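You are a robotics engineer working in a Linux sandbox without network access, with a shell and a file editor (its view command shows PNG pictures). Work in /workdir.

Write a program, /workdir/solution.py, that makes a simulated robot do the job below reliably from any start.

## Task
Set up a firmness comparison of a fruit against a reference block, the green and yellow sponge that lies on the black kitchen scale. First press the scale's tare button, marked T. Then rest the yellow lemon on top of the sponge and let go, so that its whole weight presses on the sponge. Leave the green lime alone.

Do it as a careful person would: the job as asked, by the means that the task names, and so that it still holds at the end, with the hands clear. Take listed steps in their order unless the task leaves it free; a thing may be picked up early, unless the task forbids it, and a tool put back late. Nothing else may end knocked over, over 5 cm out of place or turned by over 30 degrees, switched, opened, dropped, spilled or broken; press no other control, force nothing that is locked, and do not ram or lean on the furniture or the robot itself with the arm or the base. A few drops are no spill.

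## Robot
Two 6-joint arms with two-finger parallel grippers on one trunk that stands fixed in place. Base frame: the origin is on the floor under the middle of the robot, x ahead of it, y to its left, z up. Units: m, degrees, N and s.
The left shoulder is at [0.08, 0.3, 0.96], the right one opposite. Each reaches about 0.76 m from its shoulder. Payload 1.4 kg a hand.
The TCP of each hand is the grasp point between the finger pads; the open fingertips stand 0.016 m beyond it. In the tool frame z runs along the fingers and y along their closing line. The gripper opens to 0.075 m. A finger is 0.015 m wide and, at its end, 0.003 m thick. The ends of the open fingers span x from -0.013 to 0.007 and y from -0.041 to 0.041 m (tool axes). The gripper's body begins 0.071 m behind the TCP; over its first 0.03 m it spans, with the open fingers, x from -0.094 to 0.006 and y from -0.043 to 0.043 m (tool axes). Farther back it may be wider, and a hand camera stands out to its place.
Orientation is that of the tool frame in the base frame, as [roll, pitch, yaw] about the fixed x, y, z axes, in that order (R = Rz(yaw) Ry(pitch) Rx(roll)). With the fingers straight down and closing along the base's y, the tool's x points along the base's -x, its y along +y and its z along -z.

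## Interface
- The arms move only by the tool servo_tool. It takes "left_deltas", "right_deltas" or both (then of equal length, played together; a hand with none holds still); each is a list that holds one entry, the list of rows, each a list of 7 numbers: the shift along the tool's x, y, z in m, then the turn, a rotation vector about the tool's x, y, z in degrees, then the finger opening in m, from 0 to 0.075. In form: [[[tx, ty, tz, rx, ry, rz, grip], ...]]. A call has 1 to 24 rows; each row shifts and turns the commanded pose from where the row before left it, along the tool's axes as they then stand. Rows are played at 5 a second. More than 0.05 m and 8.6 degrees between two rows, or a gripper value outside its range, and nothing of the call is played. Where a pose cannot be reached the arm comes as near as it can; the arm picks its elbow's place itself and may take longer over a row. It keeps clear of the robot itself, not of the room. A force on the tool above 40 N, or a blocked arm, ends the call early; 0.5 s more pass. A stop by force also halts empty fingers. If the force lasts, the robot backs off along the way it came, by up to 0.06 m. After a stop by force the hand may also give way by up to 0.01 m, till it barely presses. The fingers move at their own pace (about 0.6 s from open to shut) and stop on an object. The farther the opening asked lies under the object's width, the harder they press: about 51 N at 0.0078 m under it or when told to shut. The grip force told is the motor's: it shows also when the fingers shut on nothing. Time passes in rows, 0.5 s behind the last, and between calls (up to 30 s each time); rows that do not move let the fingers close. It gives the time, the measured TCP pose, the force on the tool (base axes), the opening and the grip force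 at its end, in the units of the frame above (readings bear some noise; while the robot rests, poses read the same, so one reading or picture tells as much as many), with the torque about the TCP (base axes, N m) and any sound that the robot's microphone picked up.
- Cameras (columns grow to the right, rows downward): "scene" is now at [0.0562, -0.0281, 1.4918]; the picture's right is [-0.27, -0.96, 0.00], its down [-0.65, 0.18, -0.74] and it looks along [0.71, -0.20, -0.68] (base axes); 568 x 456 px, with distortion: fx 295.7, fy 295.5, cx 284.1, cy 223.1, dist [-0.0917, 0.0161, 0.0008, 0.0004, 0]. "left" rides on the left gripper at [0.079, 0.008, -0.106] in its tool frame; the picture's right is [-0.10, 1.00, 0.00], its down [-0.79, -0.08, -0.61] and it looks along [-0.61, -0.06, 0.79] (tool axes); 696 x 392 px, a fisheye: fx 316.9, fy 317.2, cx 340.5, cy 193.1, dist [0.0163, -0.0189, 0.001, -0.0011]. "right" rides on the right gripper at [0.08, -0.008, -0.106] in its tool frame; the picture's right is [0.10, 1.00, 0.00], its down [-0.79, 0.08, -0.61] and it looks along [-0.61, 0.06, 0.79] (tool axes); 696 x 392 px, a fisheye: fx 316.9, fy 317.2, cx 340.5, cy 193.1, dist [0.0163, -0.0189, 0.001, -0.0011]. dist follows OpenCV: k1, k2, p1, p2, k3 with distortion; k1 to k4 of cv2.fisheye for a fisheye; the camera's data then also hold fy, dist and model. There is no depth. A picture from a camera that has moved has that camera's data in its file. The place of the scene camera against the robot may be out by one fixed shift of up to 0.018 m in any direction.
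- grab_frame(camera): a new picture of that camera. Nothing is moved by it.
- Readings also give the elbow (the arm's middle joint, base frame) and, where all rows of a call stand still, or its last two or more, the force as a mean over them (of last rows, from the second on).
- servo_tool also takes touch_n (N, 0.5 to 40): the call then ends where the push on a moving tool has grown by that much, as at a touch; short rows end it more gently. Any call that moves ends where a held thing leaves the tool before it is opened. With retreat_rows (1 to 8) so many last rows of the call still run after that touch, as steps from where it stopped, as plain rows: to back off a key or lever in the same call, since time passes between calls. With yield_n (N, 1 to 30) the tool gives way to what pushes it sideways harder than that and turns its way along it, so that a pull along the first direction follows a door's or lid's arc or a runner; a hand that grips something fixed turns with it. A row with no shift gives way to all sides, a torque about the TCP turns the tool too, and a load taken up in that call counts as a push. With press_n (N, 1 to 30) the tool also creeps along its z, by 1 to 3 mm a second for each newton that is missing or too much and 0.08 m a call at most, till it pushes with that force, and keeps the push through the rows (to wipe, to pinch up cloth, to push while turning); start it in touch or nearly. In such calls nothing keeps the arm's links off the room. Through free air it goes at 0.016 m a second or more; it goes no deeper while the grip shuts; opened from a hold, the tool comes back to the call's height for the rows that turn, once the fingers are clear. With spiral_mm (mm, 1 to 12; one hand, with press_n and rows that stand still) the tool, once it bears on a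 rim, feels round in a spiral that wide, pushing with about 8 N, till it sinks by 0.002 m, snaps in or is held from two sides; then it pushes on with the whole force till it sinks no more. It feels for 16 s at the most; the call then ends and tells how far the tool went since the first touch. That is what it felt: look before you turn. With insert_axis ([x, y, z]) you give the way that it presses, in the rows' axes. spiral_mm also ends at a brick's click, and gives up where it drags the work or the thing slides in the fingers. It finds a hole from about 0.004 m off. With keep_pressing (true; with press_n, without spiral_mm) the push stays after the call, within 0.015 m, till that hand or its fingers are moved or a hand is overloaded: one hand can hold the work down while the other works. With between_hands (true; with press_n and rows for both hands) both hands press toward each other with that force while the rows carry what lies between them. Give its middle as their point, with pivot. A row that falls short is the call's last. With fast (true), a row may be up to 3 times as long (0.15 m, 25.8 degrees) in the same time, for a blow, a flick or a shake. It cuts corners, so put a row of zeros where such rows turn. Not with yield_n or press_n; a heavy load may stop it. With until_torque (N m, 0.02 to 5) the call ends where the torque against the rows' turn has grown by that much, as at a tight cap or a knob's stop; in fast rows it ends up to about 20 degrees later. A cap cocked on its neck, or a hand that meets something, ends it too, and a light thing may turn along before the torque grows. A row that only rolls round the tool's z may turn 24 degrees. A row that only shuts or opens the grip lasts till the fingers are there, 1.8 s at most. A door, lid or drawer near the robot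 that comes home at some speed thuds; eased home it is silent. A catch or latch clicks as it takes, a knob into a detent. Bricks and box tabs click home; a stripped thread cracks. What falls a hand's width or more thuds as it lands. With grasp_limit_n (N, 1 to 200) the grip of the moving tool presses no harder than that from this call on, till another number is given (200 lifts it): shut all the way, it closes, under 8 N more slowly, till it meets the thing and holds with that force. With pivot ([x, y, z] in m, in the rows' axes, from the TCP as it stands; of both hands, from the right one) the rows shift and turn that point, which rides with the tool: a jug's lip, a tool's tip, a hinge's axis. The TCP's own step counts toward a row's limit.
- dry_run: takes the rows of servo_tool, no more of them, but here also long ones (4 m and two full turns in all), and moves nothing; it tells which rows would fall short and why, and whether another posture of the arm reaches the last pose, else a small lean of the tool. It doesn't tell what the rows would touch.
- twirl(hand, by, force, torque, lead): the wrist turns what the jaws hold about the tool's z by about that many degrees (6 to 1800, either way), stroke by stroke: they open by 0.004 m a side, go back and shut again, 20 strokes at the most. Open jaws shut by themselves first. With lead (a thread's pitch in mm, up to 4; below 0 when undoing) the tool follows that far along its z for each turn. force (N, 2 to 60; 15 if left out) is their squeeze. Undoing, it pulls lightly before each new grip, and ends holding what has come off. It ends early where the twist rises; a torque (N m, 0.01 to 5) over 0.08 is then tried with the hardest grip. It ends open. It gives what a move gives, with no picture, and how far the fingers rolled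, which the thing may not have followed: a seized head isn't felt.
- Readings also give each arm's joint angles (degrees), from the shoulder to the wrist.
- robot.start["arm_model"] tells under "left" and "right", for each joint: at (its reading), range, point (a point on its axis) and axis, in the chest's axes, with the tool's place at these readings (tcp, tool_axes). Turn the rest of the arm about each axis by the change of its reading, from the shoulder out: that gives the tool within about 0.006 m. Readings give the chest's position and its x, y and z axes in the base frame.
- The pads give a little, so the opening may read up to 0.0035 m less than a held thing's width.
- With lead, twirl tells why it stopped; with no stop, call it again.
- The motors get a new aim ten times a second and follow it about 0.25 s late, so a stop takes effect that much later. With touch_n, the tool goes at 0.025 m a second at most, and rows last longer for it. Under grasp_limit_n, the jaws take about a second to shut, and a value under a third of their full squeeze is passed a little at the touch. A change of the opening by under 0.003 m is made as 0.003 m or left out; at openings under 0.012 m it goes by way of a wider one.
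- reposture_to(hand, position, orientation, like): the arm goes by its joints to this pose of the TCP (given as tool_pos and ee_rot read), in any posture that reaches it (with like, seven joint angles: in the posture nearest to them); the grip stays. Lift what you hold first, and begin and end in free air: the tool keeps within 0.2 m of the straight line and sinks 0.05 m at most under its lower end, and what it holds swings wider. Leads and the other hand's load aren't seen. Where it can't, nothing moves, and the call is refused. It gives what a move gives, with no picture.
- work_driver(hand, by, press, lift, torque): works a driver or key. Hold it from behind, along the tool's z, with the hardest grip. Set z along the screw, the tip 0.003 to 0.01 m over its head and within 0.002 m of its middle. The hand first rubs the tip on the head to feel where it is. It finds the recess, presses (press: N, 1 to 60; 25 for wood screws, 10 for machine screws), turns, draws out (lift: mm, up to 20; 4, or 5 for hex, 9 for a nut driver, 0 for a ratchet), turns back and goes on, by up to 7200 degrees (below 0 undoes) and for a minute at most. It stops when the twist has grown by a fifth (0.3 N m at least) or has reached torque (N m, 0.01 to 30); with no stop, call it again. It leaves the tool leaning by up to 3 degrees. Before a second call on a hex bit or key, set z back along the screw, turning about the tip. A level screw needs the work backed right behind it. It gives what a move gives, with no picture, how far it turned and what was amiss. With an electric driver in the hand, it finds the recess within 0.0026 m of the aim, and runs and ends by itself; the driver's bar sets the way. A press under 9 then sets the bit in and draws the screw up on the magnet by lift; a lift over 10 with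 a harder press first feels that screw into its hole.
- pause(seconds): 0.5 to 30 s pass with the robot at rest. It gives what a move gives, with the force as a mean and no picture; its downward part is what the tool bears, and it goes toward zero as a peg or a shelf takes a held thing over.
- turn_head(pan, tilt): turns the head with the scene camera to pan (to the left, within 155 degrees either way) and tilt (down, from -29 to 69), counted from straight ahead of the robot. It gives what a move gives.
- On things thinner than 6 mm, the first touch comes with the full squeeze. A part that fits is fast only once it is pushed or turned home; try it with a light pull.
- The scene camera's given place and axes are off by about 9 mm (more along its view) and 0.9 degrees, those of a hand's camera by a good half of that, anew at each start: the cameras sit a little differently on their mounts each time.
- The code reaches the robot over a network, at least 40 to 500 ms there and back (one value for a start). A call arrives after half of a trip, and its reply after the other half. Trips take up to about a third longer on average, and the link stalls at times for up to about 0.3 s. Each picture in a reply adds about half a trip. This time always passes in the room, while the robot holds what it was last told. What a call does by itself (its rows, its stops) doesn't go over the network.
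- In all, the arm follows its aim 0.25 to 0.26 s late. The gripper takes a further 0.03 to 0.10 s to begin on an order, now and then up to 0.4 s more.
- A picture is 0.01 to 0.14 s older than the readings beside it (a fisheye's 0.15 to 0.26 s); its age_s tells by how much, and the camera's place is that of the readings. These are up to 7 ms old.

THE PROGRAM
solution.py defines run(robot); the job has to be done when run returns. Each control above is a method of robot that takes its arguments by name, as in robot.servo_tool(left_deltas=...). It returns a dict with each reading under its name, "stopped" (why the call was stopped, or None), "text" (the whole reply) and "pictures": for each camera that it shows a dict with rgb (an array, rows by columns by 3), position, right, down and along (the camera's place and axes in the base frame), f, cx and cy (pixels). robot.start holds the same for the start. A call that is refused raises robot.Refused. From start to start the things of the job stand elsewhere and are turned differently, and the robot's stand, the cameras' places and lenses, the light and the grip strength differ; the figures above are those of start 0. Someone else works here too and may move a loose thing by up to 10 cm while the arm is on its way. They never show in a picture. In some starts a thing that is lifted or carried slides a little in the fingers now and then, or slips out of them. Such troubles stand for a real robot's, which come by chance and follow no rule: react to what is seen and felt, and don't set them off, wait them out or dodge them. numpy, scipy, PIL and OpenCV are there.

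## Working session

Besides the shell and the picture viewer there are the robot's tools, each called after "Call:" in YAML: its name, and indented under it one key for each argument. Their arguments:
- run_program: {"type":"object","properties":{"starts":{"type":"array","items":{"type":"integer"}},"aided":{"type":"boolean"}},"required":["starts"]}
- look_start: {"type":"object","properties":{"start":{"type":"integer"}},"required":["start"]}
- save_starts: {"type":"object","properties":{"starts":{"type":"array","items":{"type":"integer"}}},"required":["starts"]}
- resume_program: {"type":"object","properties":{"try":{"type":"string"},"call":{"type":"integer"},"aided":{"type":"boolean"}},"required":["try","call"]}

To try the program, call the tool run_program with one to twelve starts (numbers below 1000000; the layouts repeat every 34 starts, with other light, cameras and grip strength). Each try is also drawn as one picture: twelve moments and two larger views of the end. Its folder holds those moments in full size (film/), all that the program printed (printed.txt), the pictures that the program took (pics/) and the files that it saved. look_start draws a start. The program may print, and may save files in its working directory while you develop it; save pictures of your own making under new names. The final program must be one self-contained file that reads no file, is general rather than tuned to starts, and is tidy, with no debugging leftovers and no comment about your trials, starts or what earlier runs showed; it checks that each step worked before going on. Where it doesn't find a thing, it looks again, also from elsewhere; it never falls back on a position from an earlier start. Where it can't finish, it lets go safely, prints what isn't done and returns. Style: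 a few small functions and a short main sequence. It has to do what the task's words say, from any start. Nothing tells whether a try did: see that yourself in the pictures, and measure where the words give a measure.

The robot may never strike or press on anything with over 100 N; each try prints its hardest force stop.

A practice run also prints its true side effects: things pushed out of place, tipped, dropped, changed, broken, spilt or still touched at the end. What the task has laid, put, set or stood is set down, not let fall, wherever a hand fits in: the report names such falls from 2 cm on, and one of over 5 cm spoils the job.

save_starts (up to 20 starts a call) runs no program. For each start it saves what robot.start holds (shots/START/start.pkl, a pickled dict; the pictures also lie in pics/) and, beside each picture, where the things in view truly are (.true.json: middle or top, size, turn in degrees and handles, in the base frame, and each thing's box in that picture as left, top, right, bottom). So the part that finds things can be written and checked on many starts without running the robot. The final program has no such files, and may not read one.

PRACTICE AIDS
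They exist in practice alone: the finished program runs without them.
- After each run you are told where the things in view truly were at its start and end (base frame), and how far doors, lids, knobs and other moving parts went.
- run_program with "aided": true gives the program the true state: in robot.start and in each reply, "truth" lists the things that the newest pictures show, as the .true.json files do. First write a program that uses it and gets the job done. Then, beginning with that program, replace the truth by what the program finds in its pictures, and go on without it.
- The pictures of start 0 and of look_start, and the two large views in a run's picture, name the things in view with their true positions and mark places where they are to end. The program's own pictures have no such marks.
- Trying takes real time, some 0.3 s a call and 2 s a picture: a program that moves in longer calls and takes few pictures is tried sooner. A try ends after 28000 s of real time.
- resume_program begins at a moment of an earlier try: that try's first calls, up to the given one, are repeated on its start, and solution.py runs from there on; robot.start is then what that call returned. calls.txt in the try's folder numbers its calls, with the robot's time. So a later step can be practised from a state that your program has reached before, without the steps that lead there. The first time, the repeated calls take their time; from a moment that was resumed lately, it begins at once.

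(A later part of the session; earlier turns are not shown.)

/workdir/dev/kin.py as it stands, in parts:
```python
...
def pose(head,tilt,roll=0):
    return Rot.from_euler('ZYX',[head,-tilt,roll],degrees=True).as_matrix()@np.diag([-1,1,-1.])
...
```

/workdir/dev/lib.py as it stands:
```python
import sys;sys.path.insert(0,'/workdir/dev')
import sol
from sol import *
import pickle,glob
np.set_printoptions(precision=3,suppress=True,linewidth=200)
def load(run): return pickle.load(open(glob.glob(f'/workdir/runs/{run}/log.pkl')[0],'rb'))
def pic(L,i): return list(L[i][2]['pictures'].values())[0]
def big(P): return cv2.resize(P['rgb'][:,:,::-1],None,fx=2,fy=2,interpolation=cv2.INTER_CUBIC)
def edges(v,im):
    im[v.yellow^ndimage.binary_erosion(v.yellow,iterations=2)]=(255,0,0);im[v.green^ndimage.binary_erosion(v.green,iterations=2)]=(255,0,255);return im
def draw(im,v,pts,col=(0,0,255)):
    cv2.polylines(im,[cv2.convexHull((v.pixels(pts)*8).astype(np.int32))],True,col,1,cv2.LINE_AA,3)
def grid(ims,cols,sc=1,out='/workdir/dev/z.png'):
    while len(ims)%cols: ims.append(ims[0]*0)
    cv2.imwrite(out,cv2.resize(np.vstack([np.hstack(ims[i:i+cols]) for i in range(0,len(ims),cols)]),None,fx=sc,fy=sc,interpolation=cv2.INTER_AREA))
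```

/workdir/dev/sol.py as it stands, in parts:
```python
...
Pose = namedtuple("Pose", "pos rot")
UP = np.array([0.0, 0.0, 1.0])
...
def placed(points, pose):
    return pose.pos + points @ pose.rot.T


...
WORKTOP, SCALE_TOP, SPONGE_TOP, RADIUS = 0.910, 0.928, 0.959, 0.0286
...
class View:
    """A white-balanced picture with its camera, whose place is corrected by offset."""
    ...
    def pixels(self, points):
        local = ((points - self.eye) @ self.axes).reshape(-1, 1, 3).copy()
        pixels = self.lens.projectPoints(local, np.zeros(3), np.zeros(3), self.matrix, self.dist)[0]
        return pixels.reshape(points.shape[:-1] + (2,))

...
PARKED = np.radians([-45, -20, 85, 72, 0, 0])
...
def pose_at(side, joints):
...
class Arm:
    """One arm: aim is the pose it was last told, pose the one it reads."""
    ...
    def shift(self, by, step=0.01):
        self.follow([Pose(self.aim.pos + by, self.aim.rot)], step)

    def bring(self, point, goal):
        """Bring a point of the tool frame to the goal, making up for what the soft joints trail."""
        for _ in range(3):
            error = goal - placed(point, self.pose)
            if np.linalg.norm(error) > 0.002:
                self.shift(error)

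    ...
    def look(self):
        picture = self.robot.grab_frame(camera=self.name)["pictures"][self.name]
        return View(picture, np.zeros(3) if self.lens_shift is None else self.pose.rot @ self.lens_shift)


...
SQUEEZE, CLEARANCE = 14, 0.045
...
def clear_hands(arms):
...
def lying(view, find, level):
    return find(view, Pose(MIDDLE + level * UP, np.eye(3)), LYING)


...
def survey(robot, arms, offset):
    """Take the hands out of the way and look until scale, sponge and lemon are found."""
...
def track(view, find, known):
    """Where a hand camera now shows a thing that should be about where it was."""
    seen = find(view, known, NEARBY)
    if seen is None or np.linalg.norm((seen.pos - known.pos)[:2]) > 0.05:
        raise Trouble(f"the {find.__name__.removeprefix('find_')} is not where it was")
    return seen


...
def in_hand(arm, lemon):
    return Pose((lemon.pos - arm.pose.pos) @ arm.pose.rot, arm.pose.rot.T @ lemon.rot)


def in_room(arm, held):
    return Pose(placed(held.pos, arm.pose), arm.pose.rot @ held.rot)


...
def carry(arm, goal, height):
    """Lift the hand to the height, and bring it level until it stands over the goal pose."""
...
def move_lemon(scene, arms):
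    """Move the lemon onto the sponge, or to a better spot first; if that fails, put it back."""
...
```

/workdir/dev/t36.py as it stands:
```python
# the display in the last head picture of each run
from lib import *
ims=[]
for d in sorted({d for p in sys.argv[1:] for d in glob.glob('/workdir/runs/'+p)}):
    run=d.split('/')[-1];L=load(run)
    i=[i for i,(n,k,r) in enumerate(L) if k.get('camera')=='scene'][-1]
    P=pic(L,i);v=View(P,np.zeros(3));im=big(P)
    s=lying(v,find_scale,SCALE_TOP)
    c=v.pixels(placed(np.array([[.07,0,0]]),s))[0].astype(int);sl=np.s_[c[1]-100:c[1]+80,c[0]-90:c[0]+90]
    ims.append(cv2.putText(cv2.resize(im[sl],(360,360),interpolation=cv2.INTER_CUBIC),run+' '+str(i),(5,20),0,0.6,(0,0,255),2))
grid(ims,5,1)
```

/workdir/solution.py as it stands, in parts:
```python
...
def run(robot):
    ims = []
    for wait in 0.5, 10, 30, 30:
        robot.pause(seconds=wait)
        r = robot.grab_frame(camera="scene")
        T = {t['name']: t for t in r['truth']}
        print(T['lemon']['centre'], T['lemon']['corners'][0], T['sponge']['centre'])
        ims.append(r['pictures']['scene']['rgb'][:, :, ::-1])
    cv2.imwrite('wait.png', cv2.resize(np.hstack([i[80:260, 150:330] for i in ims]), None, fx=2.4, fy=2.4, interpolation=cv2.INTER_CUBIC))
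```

```bash
cd /workdir && cat > dev/exp4.py <<'E'


def run(robot):
    arm = Arm(robot, "left", 1)
    ims = []
    def snap(tag):
        r = robot.grab_frame(camera="scene")
        P = r['pictures']['scene']; v = View(P, np.zeros(3))
        c = (v.pixels(np.array([[0.52, 0.215, 0.93]]))[0] / 2).astype(int)
        im = cv2.resize(P['rgb'][c[1] - 50:c[1] + 30, c[0] - 40:c[0] + 40, ::-1], (320, 320), interpolation=cv2.INTER_CUBIC)
        ims.append(cv2.putText(im, tag, (5, 20), 0, .7, (0, 0, 255), 2))
        print(tag, arm.pose.pos)
    snap('open')
    robot.pause(seconds=20); snap('wait20')
    for i in range(10):
        arm.shift(-0.009 * arm.aim.rot[:, 2], step=0.003)
        robot.pause(seconds=2)
        snap(f'back {9 * i + 9}')
    for i in range(3):
        arm.shift(0.025 * arm.aim.rot[:, 2], step=0.005)
        robot.pause(seconds=2)
        snap(f'in {25 * i + 25}')
    cv2.imwrite('wait.png', np.vstack([np.hstack(ims[i:i + 5]) for i in range(0, 15, 5)]))
E
cat dev/sol.py dev/exp4.py > solution.py; sed -n 88,95p runs/012_start9/calls.txt
```

```text
88 186.0 s servo_tool
89 186.4 s grab_frame
90 188.3 s servo_tool
91 191.3 s servo_tool
92 193.6 s servo_tool
93 196.6 s servo_tool
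94 202.3 s servo_tool
95 204.9 s servo_tool
```

Call:
resume_program:
  try: "012_start9"
  call: 92
  aided: true

```text
start 9: the program ran to its end; ended at 288 s after 42 calls; force stops 0; side effects: none; picture: runs/015_start9/film.png
truly, at the start (base frame, m): kitchen scale tare button middle [0.481, 0.141, 0.929], slid to -0.0 (shut 0.0, open 0.002); lemon middle [0.554, -0.025, 0.938]; sponge middle [0.585, 0.196, 0.944]; lime middle [0.457, 0.356, 0.933]; measuring jug middle [0.46, -0.365, 0.982], turned -90.0 degrees; kitchen scale middle [0.567, 0.196, 0.919], turned -90.0 degrees; kettle switch middle [0.599, -0.553, 0.948], turned to 0.0 degrees (shut 0.0, open 14.0); top sink run drawer middle [0.574, 0.055, 0.787], slid to 0.0 (shut 0.0, open 0.475); kettle lid middle [0.673, -0.471, 1.125], turned to -0.0 degrees (shut 0.0, open 82.0); kettle middle [0.682, -0.498, 1.024], turned -70.0 degrees
truly, at the end (base frame, m): kitchen scale tare button middle [0.481, 0.141, 0.929], slid to -0.0 (shut 0.0, open 0.002); lemon middle [0.583, 0.196, 0.986]; sponge middle [0.586, 0.196, 0.944]; kitchen scale middle [0.567, 0.196, 0.919], turned -90.0 degrees; lime middle [0.457, 0.356, 0.933]; top sink run drawer middle [0.574, 0.055, 0.787], slid to 0.0 (shut 0.0, open 0.475); orange middle [0.761, -0.016, 0.953]; measuring jug middle [0.46, -0.365, 0.982], turned -90.0 degrees; white fruit bowl middle [0.807, -0.034, 0.934], turned -90.0 degrees; orange middle [0.855, -0.018, 0.953]; second sink run drawer middle [0.574, 0.055, 0.641], slid to 0.0 (shut 0.0, open 0.475); orange middle [0.806, -0.08, 0.953]; kettle switch middle [0.599, -0.553, 0.948], turned to 0.0 degrees (shut 0.0, open 14.0); kettle lid middle [0.673, -0.471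, 1.125], turned to -0.0 degrees (shut 0.0, open 82.0)
truly, parts that move: kitchen scale tare button slides from 0 (shut) to 2 (open) mm: -0 at the start, -0 to 2 on the way, -0 at the end; kettle switch turns from 0 (shut) to 14 (open) degrees: 0 at the start, 0 to 0 on the way, 0 at the end; top sink run drawer slides from 0 (shut) to 475 (open) mm: 0 at the start, 0 to 0 on the way, 0 at the end; kettle lid turns from 0 (shut) to 82 (open) degrees: -0 at the start, -0 to -0 on the way, -0 at the end; second sink run drawer slides from 0 (shut) to 475 (open) mm: 0 at the start, 0 to 0 on the way, 0 at the end; third sink run drawer slides from 0 (shut) to 475 (open) mm: 0 at the start, 0 to 0 on the way, 0 at the end
open [0.576  0.1972 0.9802]
wait20 [0.576  0.1972 0.9802]
back 9 [0.572  0.1987 0.9785]
back 18 [0.5654 0.1979 0.9835]
back 27 [0.559  0.1987 0.9903]
back 36 [0.5521 0.1988 0.9963]
back 45 [0.5445 0.1989 1.0025]
back 54 [0.5375 0.1984 1.0095]
back 63 [0.53   0.1985 1.0151]
back 72 [0.5239 0.1982 1.02  ]
back 81 [0.5171 0.1979 1.0264]
back 90 [0.5096 0.1981 1.0324]
in 25 [0.5199 0.1979 1.0173]
in 50 [0.5393 0.198  1.0014]
in 75 [0.5578 0.1974 0.986 ]
```

View /workdir/runs/015_start9/wait.png

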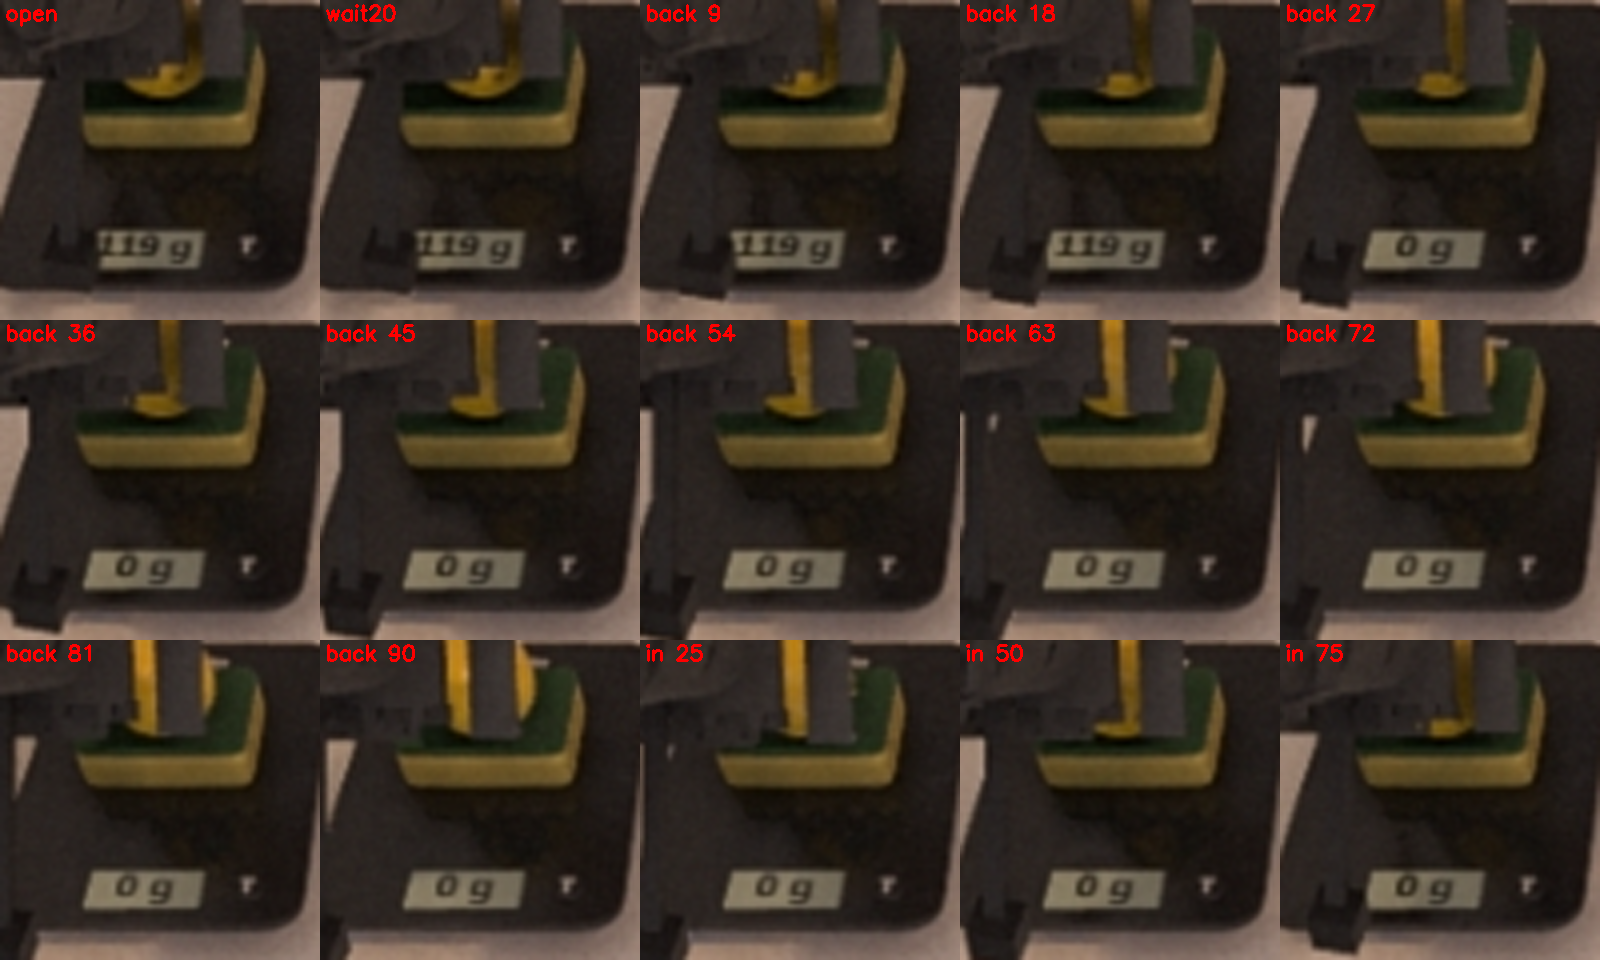

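```bash
cd /workdir/dev && python3 t36.py '011_start2' 011_start17 011_start24 011_start25 011_start27 011_start26 011_start7 011_start22 011_start3 '006*' ; python3 - <<'E'
from lib import *
zero={'012_start0','012_start5','012_start7','012_start9','013_start10','013_start14','013_start18','006_start9'}
first=True
for d in sorted(glob.glob('/workdir/runs/01[23]*')+glob.glob('/workdir/runs/006*'),key=lambda d:d.split('/')[-1] not in zero):
    run=d.split('/')[-1];L=load(run)
    T0={t['name']:t for t in L[0][2]['truth']}
    for n,k,r in L[::-1]:
        T={t['name']:t for t in r.get('truth',[])}
        if 'lemon' in T and 'sponge' in T: break
    if first: print(T['lemon']);print(T['sponge']);first=False
    c=np.array(T['lemon']['corners'])-T['lemon']['centre'];c0=np.array(T0['lemon']['corners'])-T0['lemon']['centre']
    print(run,'ZERO' if run in zero else '119 ',(np.array(T['lemon']['centre'])-T['sponge']['centre'])*1000,(c[:,2]*1000).round(),(c0[:,2]*1000).round(),T['lemon'].get('size'),T['sponge'].get('size'))
E
```

```text
{'name': 'lemon', 'centre': [0.58, 0.122, 0.987], 'corners': [[0.614, 0.141, 0.988], [0.572, 0.15, 0.988], [0.54, 0.098, 0.986], [0.593, 0.096, 0.986]], 'top_z': 1.016}
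{'name': 'sponge', 'centre': [0.585, 0.122, 0.944], 'corners': [[0.615, 0.077, 0.931], [0.615, 0.167, 0.931], [0.555, 0.167, 0.931], [0.555, 0.077, 0.931]], 'top_z': 0.96}
013_start14 ZERO [-5.  0. 43.] [ 1.  1. -1. -1.] [ 0.  2.  1. -2.] None None
013_start10 ZERO [ 1. -6. 42.] [-1.  0.  2.  1.] [-2.  0.  2.  1.] None None
012_start7 ZERO [ 0. -4. 43.] [ 2. -1. -3.  2.] [ 2.  1. -2.  0.] None None
012_start9 ZERO [-3.  0. 42.] [-1.  1.  2.  0.] [ 1. -2.  0.  2.] None None
013_start18 ZERO [-4.  0. 43.] [-1.  0.  1. -1.] [ 1. -2.  0.  2.] None None
012_start0 ZERO [-3. -4. 42.] [0. 1. 2. 0.] [-2.  0.  2.  1.] None None
012_start5 ZERO [-5. -3. 43.] [ 0. -1.  0.  0.] [-2.  0.  2.  1.] None None
006_start9 ZERO [ 3.  1. 43.] [-2. -2.  1.  1.] [ 1. -2.  0.  2.] None None
013_start12 119  [-5.  2. 43.] [-1. -1. -3.  0.] [-2.  0. -1.  1.] None None
013_start15 119  [-2.  4. 42.] [ 2.  1. -1.  0.] [ 2.  1. -2.  0.] None None
013_start16 119  [-6. -3. 43.] [ 1.  1. -2. -1.] [ 0.  2.  1. -2.] None None
012_start22 119  [-5. -1. 43.] [ 2. -1. -2. -3.] [ 0.  2.  1. -2.] None None
012_start32 119  [ 1.  0. 42.] [ 3. -1. -1.  3.] [ 2.  1. -2.  0.] None None
013_start4 119  [-5.  7. 42.] [-1.  1. -1.  1.] [ 0.  2.  1. -2.] None None
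012_start26 119  [-4.  5. 42.] [ 2.  2.  0. -1.] [-2.  0.  2.  1.] None None
012_start3 119  [ 2.  5. 42.] [-1.  0.  3.  1.] [ 2.  1. -2.  0.] None None
013_start8 119  [ 3. -4. 42.] [-1.  0.  3. -2.] [ 1. -2.  0.  2.] None None
013_start6 119  [-7. -3. 43.] [ 1.  1. -1. -2.] [ 2.  1. -2.  0.] None None
013_start1 119  [-4.  1. 43.] [-1. -1.  1.  1.] [-2.  0.  2.  1.] None None
013_start13 119  [ 0.  3. 43.] [ 1.  0. -1. -1.] [ 0.  2.  1. -2.] None None
013_start11 119  [-2. -7. 43.] [-1.  2.  1.  2.] [-2.  0.  2.  1.] None None
006_start33 119  [ 0.  3. 42.] [ 2.  2. -1.  0.] [ 2.  1. -2.  0.] None None
```

View /workdir/dev/z.png

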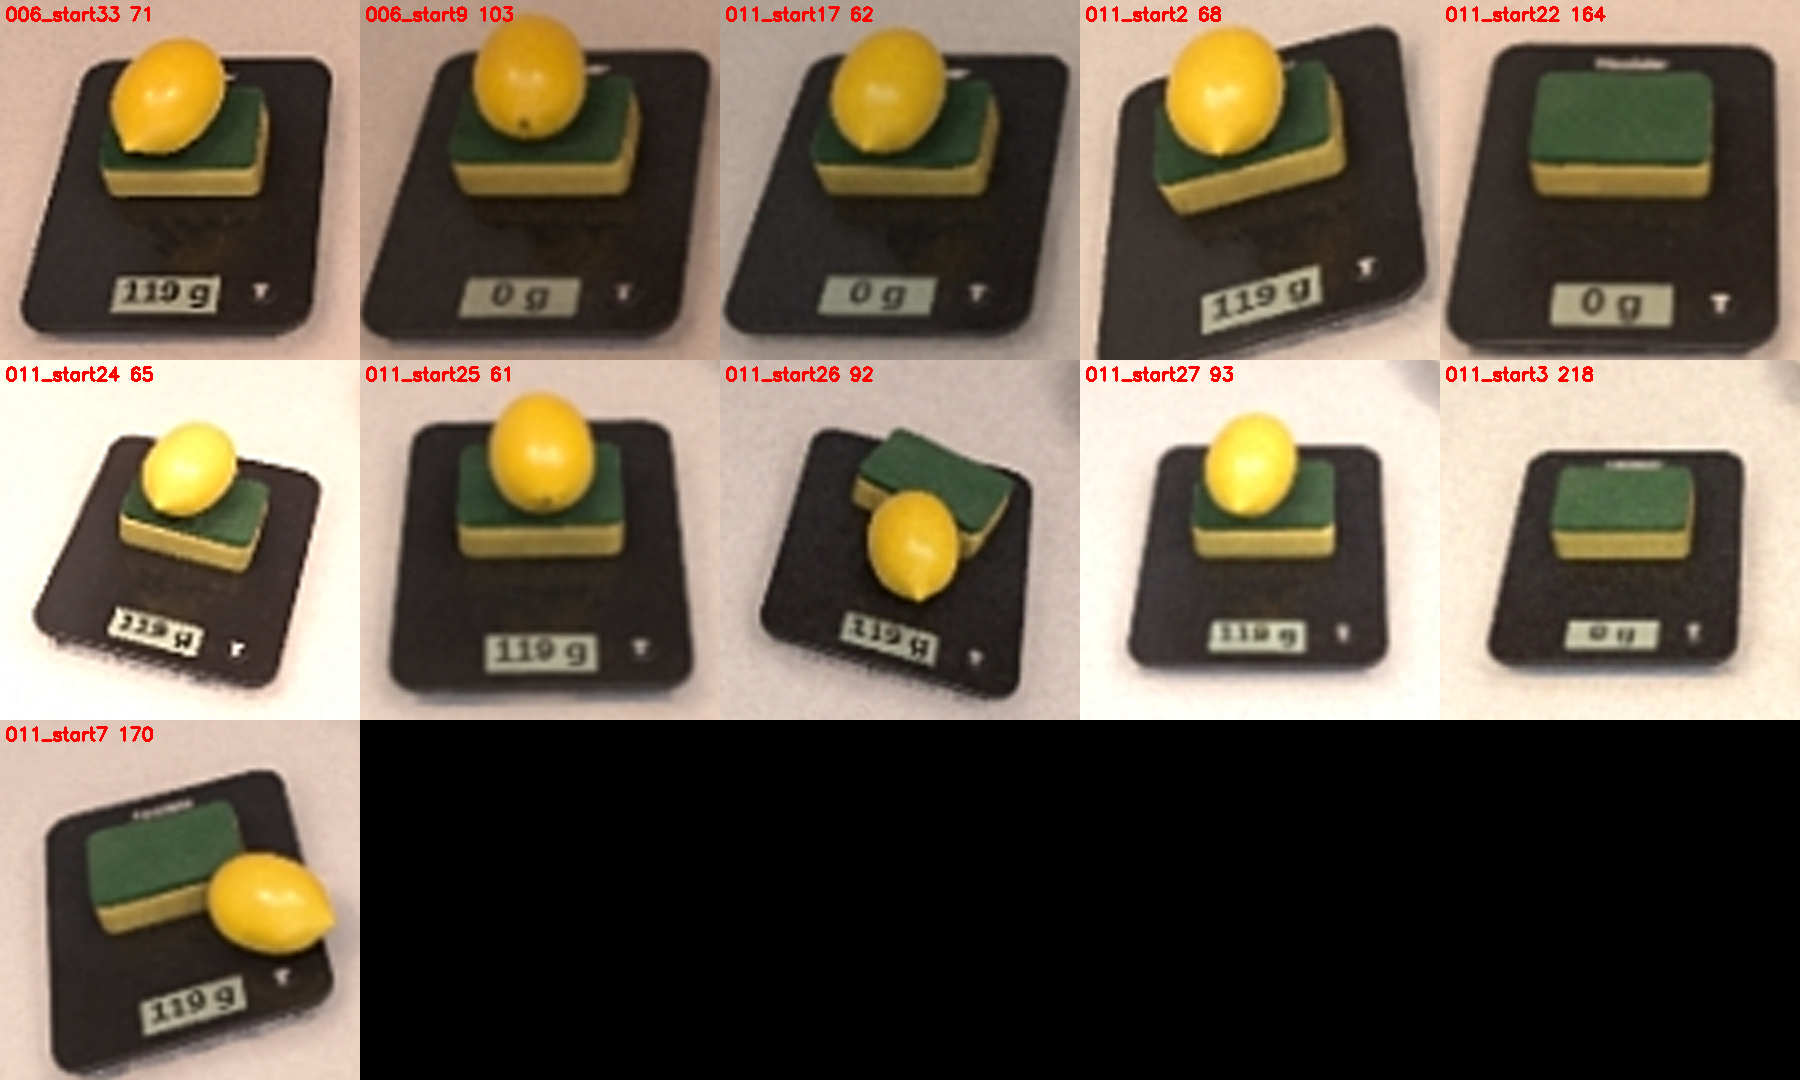

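```bash
cd /workdir && cat > dev/exp4.py <<'E'


def run(robot):
    arms = [Arm(robot, "left", 1), Arm(robot, "right", -1)]
    for arm in arms:
        arm.aim, arm.parked = pose_at(arm.side, PARKED), True
    ims = []
    offset = None
    for i in range(6):
        r = robot.grab_frame(camera="scene")
        T = {t['name']: t for t in r['truth']}
        P = r['pictures']['scene']; v = View(P, np.zeros(3))
        s = lying(v, find_scale, SCALE_TOP)
        offset = (np.array(T['sponge']['centre']) - lying(v, find_sponge, SPONGE_TOP).pos) * [1, 1, 0] if offset is None else offset
        c = (v.pixels(placed(np.array([[.07, 0, 0]]), s))[0] / 2).astype(int)
        im = cv2.resize(P['rgb'][c[1] - 50:c[1] + 40, c[0] - 45:c[0] + 45, ::-1], (300, 300), interpolation=cv2.INTER_CUBIC)
        ims.append(im)
        print(i, ((np.array(T['lemon']['centre']) - T['sponge']['centre']) * 1000).round(), T['sponge']['centre'])
        cv2.imwrite('wait.png', np.hstack(ims))
        if i < 5:
            try:
                move_lemon(survey(robot, arms, offset), arms)
            except Trouble as t:
                print(t)
            clear_hands(arms)
            robot.turn_head(pan=0, tilt=50)
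E
cat dev/sol.py dev/exp4.py > solution.py
```

```text
(no output)
```

Call:
resume_program:
  try: "013_start10"
  call: 70
  aided: true

```text
start 10: the program ran to its end; ended at 396 s after 177 calls; force stops 0; side effects: none; picture: runs/016_start10/film.png
truly, at the start (base frame, m): kitchen scale tare button middle [0.49, 0.06, 0.929], slid to -0.0 (shut 0.0, open 0.002); lemon middle [0.426, -0.155, 0.938]; sponge middle [0.594, 0.115, 0.944]; lime middle [0.466, 0.275, 0.933]; measuring jug middle [0.513, -0.365, 0.982], turned -92.0 degrees; kitchen scale middle [0.576, 0.115, 0.919], turned -90.0 degrees; top sink run drawer middle [0.624, 0.055, 0.787], slid to 0.0 (shut 0.0, open 0.475); kettle switch middle [0.649, -0.553, 0.948], turned to 0.0 degrees (shut 0.0, open 14.0); right sink run cupboard door middle [0.426, -0.495, 0.515], turned to 0.0 degrees (shut 0.0, open 94.0); kettle base middle [0.721, -0.468, 0.921], turned -70.0 degrees
truly, at the end (base frame, m): kitchen scale tare button middle [0.49, 0.06, 0.929], slid to -0.0 (shut 0.0, open 0.002); lemon middle [0.592, 0.117, 0.987]; sponge middle [0.594, 0.117, 0.944]; measuring jug middle [0.513, -0.365, 0.982], turned -92.0 degrees; lime middle [0.466, 0.275, 0.933]
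truly, parts that move: kitchen scale tare button slides from 0 (shut) to 2 (open) mm: -0 at the start, -0 to 1.5 on the way, -0 at the end; top sink run drawer slides from 0 (shut) to 475 (open) mm: 0 at the start, 0 to 0 on the way, 0 at the end; kettle switch turns from 0 (shut) to 14 (open) degrees: 0 at the start, 0 to 0 on the way, 0 at the end; right sink run cupboard door turns from 0 (shut) to 94 (open) degrees: 0 at the start, 0 to 0 on the way, 0 at the end; second sink run drawer slides from 0 (shut) to 475 (open) mm: 0 at the start, 0 to 0 on the way, 0 at the end
0 [ 1. -6. 42.] [0.594, 0.115, 0.944]
1 [-1.  2. 43.] [0.594, 0.117, 0.944]
2 [-3.  0. 43.] [0.594, 0.117, 0.944]
3 [-2. -1. 43.] [0.594, 0.117, 0.944]
4 [-2.  0. 43.] [0.594, 0.117, 0.944]
5 [-2.  0. 43.] [0.594, 0.117, 0.944]
```

Call:
resume_program:
  try: "013_start14"
  call: 94
  aided: true

```text
start 14: the program ran to its end; ended at 441 s after 162 calls; force stops 0; side effects: none; picture: runs/017_start14/film.png
truly, at the start (base frame, m): kitchen scale tare button middle [0.481, 0.067, 0.929], slid to -0.0 (shut 0.0, open 0.002); lemon middle [0.543, -0.16, 0.938]; sponge middle [0.585, 0.122, 0.944]; lime middle [0.457, 0.282, 0.933]; measuring jug middle [0.46, -0.415, 0.982], turned -90.0 degrees; kitchen scale middle [0.567, 0.122, 0.919], turned -90.0 degrees; kettle switch middle [0.599, -0.603, 0.948], turned to 0.0 degrees (shut 0.0, open 14.0); kettle lid middle [0.673, -0.521, 1.125], turned to -0.0 degrees (shut 0.0, open 82.0)
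truly, at the end (base frame, m): kitchen scale tare button middle [0.481, 0.067, 0.929], slid to -0.0 (shut 0.0, open 0.002); lemon middle [0.581, 0.126, 0.987]; sponge middle [0.585, 0.122, 0.944]; measuring jug middle [0.46, -0.415, 0.982], turned -90.0 degrees; lime middle [0.457, 0.282, 0.933]; kettle switch middle [0.599, -0.603, 0.948], turned to 0.0 degrees (shut 0.0, open 14.0); kettle lid middle [0.673, -0.521, 1.125], turned to -0.0 degrees (shut 0.0, open 82.0)
truly, parts that move: kitchen scale tare button slides from 0 (shut) to 2 (open) mm: -0 at the start, -0 to 1.2 on the way, -0 at the end; kettle switch turns from 0 (shut) to 14 (open) degrees: 0 at the start, 0 to 0 on the way, 0 at the end; kettle lid turns from 0 (shut) to 82 (open) degrees: -0 at the start, -0 to -0 on the way, -0 at the end; top sink run drawer slides from 0 (shut) to 475 (open) mm: 0 at the start, 0 to 0 on the way, 0 at the end; second sink run drawer slides from 0 (shut) to 475 (open) mm: 0 at the start, 0 to 0 on the way, 0 at the end
0 [-5.  0. 43.] [0.585, 0.122, 0.944]
1 [-1.  2. 43.] [0.585, 0.122, 0.944]
2 [ 0.  0. 43.] [0.585, 0.122, 0.944]
3 [ 0.  0. 43.] [0.585, 0.122, 0.944]
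4 [-1.  4. 43.] [0.585, 0.122, 0.944]
5 [-4.  4. 43.] [0.585, 0.122, 0.944]
```

Call:
resume_program:
  try: "013_start13"
  call: 61
  aided: true

```text
start 13: the program ran to its end; ended at 406 s after 173 calls; force stops 0; side effects: none; picture: runs/018_start13/film.png
truly, at the start (base frame, m): kitchen scale tare button middle [0.481, -0.048, 0.929], slid to -0.0 (shut 0.0, open 0.002); lemon middle [0.551, -0.213, 0.938]; sponge middle [0.585, 0.007, 0.944]; lime middle [0.457, 0.167, 0.933]; measuring jug middle [0.46, -0.515, 0.982], turned -90.0 degrees; kitchen scale middle [0.567, 0.007, 0.919], turned -90.0 degrees; kettle switch middle [0.599, -0.703, 0.948], turned to 0.0 degrees (shut 0.0, open 14.0)
truly, at the end (base frame, m): kitchen scale tare button middle [0.481, -0.048, 0.929], slid to -0.0 (shut 0.0, open 0.002); lemon middle [0.591, 0.001, 0.987]; sponge middle [0.594, 0.004, 0.944]; measuring jug middle [0.46, -0.515, 0.982], turned -90.0 degrees; lime middle [0.457, 0.167, 0.933]
truly, parts that move: kitchen scale tare button slides from 0 (shut) to 2 (open) mm: -0 at the start, -0 to 2 on the way, -0 at the end; kettle switch turns from 0 (shut) to 14 (open) degrees: 0 at the start, 0 to 0 on the way, 0 at the end; top sink run drawer slides from 0 (shut) to 475 (open) mm: 0 at the start, 0 to 0 on the way, 0 at the end; second sink run drawer slides from 0 (shut) to 475 (open) mm: 0 at the start, 0 to 0 on the way, 0 at the end
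0 [ 0.  3. 43.] [0.584, 0.006, 0.944]
1 [-19.   5.  42.] [0.594, 0.005, 0.944]
2 [ 2.  3. 43.] [0.594, 0.004, 0.944]
3 [-7.  3. 43.] [0.594, 0.003, 0.944]
4 [-6. -2. 43.] [0.594, 0.004, 0.944]
5 [-3. -3. 43.] [0.594, 0.004, 0.944]
```

```bash
cd /workdir && python3 -c "
import cv2,numpy as np
cv2.imwrite('dev/z.png',np.vstack([cv2.imread(f'runs/{r}/wait.png') for r in ('016_start10','017_start14','018_start13')]))"
```

```text
(no output)
```

View /workdir/dev/z.png

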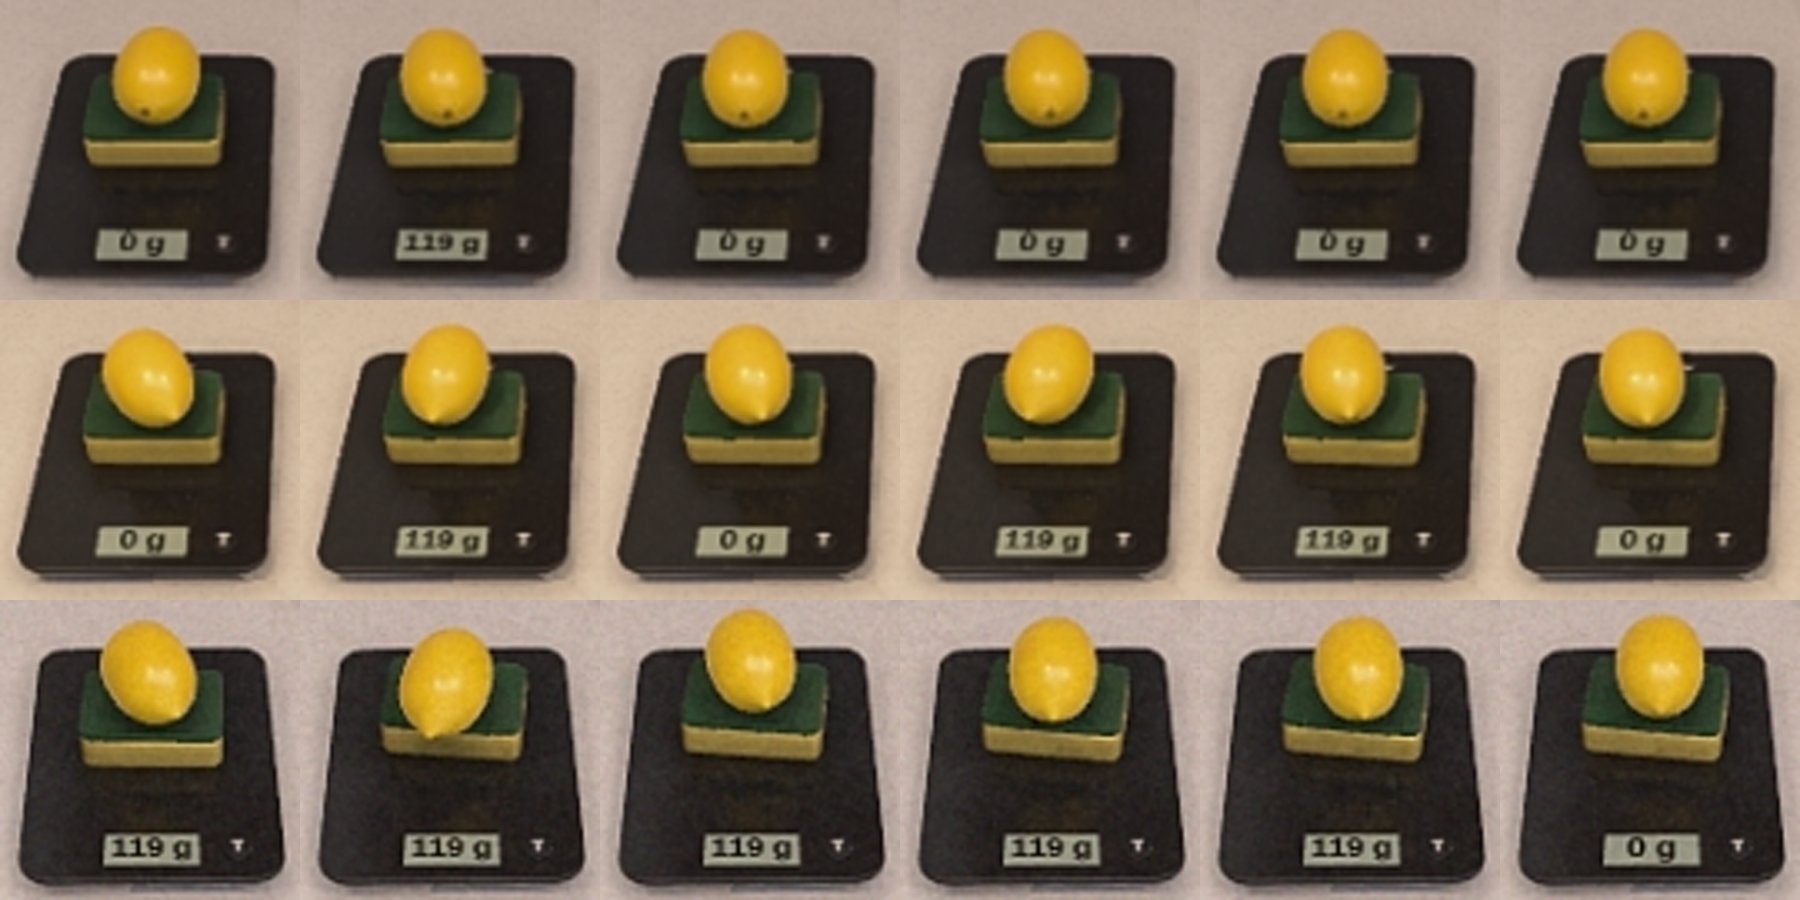

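```bash
cd /workdir && cat > dev/exp4.py <<'E'


SPOT = np.zeros(3)
def lower_onto_sponge(arm, held, sponge, rot, height):
    slant = rot[:, 2] / rot[2, 2]
    carry(arm, Pose(sponge.pos + CLEARANCE * slant, rot), height)
    for gap in 0.015, 0.004:
        view = arm.look()
        held, sponge = in_hand(arm, track(view, find_lemon, in_room(arm, held))), track(view, find_sponge, sponge)
        arm.bring(held.pos, placed(RADIUS * UP, sponge) + gap * slant + SPOT)


def run(robot):
    arms = [Arm(robot, "left", 1), Arm(robot, "right", -1)]
    for arm in arms:
        arm.aim, arm.parked = pose_at(arm.side, PARKED), True
    ims = []
    offset = None
    spots = [(0, 0), (0, 10), (0, -10), (8, 0), (0, 14), (0, -14), (-6, 0), (6, 8)]
    for i in range(len(spots) + 1):
        r = robot.grab_frame(camera="scene")
        T = {t['name']: t for t in r['truth']}
        P = r['pictures']['scene']; v = View(P, np.zeros(3))
        s = lying(v, find_scale, SCALE_TOP)
        offset = (np.array(T['sponge']['centre']) - lying(v, find_sponge, SPONGE_TOP).pos) * [1, 1, 0] if offset is None else offset
        c = (v.pixels(placed(np.array([[.07, 0, 0]]), s))[0] / 2).astype(int)
        im = cv2.resize(P['rgb'][c[1] - 50:c[1] + 40, c[0] - 45:c[0] + 45, ::-1], (210, 210), interpolation=cv2.INTER_CUBIC)
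        d = ((np.array(T['lemon']['centre']) - T['sponge']['centre']) * 1000).round()
        ims.append(cv2.putText(im, str(d[:2]), (3, 15), 0, .55, (0, 0, 255), 2))
        print(i, d, T['sponge']['centre'])
        cv2.imwrite('wait.png', np.hstack(ims))
        if i < len(spots):
            SPOT[:2] = np.array(spots[i]) / 1000
            try:
                move_lemon(survey(robot, arms, offset), arms)
            except Trouble as t:
                print(t)
            clear_hands(arms)
            robot.turn_head(pan=0, tilt=50)
E
cat dev/sol.py dev/exp4.py dev/log_wrap.py > solution.py
```

```text
(no output)
```

Call:
resume_program:
  try: "013_start10"
  call: 70
  aided: true

```text
start 10: the program ran to its end; ended at 567 s after 275 calls; force stops 0; side effects: none; picture: runs/019_start10/film.png
truly, at the start (base frame, m): kitchen scale tare button middle [0.49, 0.06, 0.929], slid to -0.0 (shut 0.0, open 0.002); lemon middle [0.426, -0.155, 0.938]; sponge middle [0.594, 0.115, 0.944]; lime middle [0.466, 0.275, 0.933]; measuring jug middle [0.513, -0.365, 0.982], turned -92.0 degrees; kitchen scale middle [0.576, 0.115, 0.919], turned -90.0 degrees; top sink run drawer middle [0.624, 0.055, 0.787], slid to 0.0 (shut 0.0, open 0.475); kettle switch middle [0.649, -0.553, 0.948], turned to 0.0 degrees (shut 0.0, open 14.0); right sink run cupboard door middle [0.426, -0.495, 0.515], turned to 0.0 degrees (shut 0.0, open 94.0); kettle base middle [0.721, -0.468, 0.921], turned -70.0 degrees
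truly, at the end (base frame, m): kitchen scale tare button middle [0.49, 0.06, 0.929], slid to -0.0 (shut 0.0, open 0.002); lemon middle [0.598, 0.125, 0.987]; sponge middle [0.596, 0.115, 0.944]; measuring jug middle [0.513, -0.365, 0.982], turned -92.0 degrees; lime middle [0.466, 0.275, 0.933]
truly, parts that move: kitchen scale tare button slides from 0 (shut) to 2 (open) mm: -0 at the start, -0 to -0 on the way, -0 at the end; top sink run drawer slides from 0 (shut) to 475 (open) mm: 0 at the start, 0 to 0 on the way, 0 at the end; kettle switch turns from 0 (shut) to 14 (open) degrees: 0 at the start, 0 to 0 on the way, 0 at the end; right sink run cupboard door turns from 0 (shut) to 94 (open) degrees: 0 at the start, 0 to 0 on the way, 0 at the end; second sink run drawer slides from 0 (shut) to 475 (open) mm: 0 at the start, 0 to 0 on the way, 0 at the end
0 [ 1. -6. 42.] [0.594, 0.115, 0.944]
1 [-3.  1. 43.] [0.594, 0.115, 0.944]
2 [-4. 10. 43.] [0.594, 0.115, 0.944]
3 [ -4. -11.  43.] [0.594, 0.115, 0.944]
4 [ 6.  5. 42.] [0.594, 0.115, 0.944]
5 [-1. 14. 43.] [0.594, 0.115, 0.944]
6 [ -3. -15.  43.] [0.593, 0.115, 0.944]
7 [-8. -1. 42.] [0.594, 0.115, 0.944]
8 [ 2. 10. 43.] [0.596, 0.115, 0.944]
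```

Call:
resume_program:
  try: "013_start14"
  call: 94
  aided: true

```text
start 14: the program ran to its end; ended at 553 s after 220 calls; force stops 0; side effects: none; picture: runs/020_start14/film.png
truly, at the start (base frame, m): kitchen scale tare button middle [0.481, 0.067, 0.929], slid to -0.0 (shut 0.0, open 0.002); lemon middle [0.543, -0.16, 0.938]; sponge middle [0.585, 0.122, 0.944]; lime middle [0.457, 0.282, 0.933]; measuring jug middle [0.46, -0.415, 0.982], turned -90.0 degrees; kitchen scale middle [0.567, 0.122, 0.919], turned -90.0 degrees; kettle switch middle [0.599, -0.603, 0.948], turned to 0.0 degrees (shut 0.0, open 14.0); kettle lid middle [0.673, -0.521, 1.125], turned to -0.0 degrees (shut 0.0, open 82.0)
truly, at the end (base frame, m): kitchen scale tare button middle [0.481, 0.067, 0.929], slid to -0.0 (shut 0.0, open 0.002); lemon middle [0.58, 0.11, 0.987]; sponge middle [0.586, 0.122, 0.944]; measuring jug middle [0.46, -0.415, 0.982], turned -90.0 degrees; lime middle [0.457, 0.282, 0.933]; kettle switch middle [0.599, -0.603, 0.948], turned to 0.0 degrees (shut 0.0, open 14.0); kettle lid middle [0.673, -0.521, 1.125], turned to -0.0 degrees (shut 0.0, open 82.0)
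truly, parts that move: kitchen scale tare button slides from 0 (shut) to 2 (open) mm: -0 at the start, -0 to -0 on the way, -0 at the end; kettle switch turns from 0 (shut) to 14 (open) degrees: 0 at the start, 0 to 0 on the way, 0 at the end; kettle lid turns from 0 (shut) to 82 (open) degrees: -0 at the start, -0 to -0 on the way, -0 at the end; top sink run drawer slides from 0 (shut) to 475 (open) mm: 0 at the start, 0 to 0 on the way, 0 at the end; second sink run drawer slides from 0 (shut) to 475 (open) mm: 0 at the start, 0 to 0 on the way, 0 at the end
0 [-5.  0. 43.] [0.585, 0.122, 0.944]
1 [-2.  1. 43.] [0.586, 0.122, 0.944]
2 [-2.  9. 43.] [0.585, 0.121, 0.944]
3 [-1. -8. 43.] [0.585, 0.121, 0.944]
4 [ 6. -1. 43.] [0.587, 0.121, 0.944]
5 [-7.  7. 42.] [0.587, 0.121, 0.944]
6 [ -6. -12.  43.] [0.586, 0.122, 0.944]
the lemon lies across the fingers
7 [ -6. -12.  43.] [0.586, 0.122, 0.944]
the lemon lies across the fingers
8 [ -6. -12.  43.] [0.586, 0.122, 0.944]
```

Call:
resume_program:
  try: "013_start13"
  call: 61
  aided: true

```text
start 13: the program ran to its end; ended at 590 s after 283 calls; force stops 0; side effects: none; picture: runs/021_start13/film.png
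truly, at the start (base frame, m): kitchen scale tare button middle [0.481, -0.048, 0.929], slid to -0.0 (shut 0.0, open 0.002); lemon middle [0.551, -0.213, 0.938]; sponge middle [0.585, 0.007, 0.944]; lime middle [0.457, 0.167, 0.933]; measuring jug middle [0.46, -0.515, 0.982], turned -90.0 degrees; kitchen scale middle [0.567, 0.007, 0.919], turned -90.0 degrees; kettle switch middle [0.599, -0.703, 0.948], turned to 0.0 degrees (shut 0.0, open 14.0)
truly, at the end (base frame, m): kitchen scale tare button middle [0.481, -0.048, 0.929], slid to -0.0 (shut 0.0, open 0.002); lemon middle [0.604, 0.004, 0.987]; sponge middle [0.599, 0.0, 0.944]; measuring jug middle [0.46, -0.515, 0.982], turned -90.0 degrees; lime middle [0.457, 0.167, 0.933]
truly, parts that move: kitchen scale tare button slides from 0 (shut) to 2 (open) mm: -0 at the start, -0 to -0 on the way, -0 at the end; kettle switch turns from 0 (shut) to 14 (open) degrees: 0 at the start, 0 to 0 on the way, 0 at the end; top sink run drawer slides from 0 (shut) to 475 (open) mm: 0 at the start, 0 to 0 on the way, 0 at the end; second sink run drawer slides from 0 (shut) to 475 (open) mm: 0 at the start, 0 to 0 on the way, 0 at the end
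0 [ 0.  3. 43.] [0.584, 0.006, 0.944]
1 [-11.   5.  42.] [0.588, 0.004, 0.944]
2 [-10.  13.  42.] [0.595, 0.002, 0.944]
3 [-5. -9. 42.] [0.594, 0.002, 0.944]
4 [-2.  5. 42.] [0.599, 0.001, 0.944]
5 [-4. 14. 42.] [0.599, 0.002, 0.944]
6 [ -6. -14.  43.] [0.599, 0.001, 0.944]
7 [-14.   2.  42.] [0.6, 0.0, 0.944]
8 [ 5.  4. 43.] [0.599, 0.0, 0.944]
```

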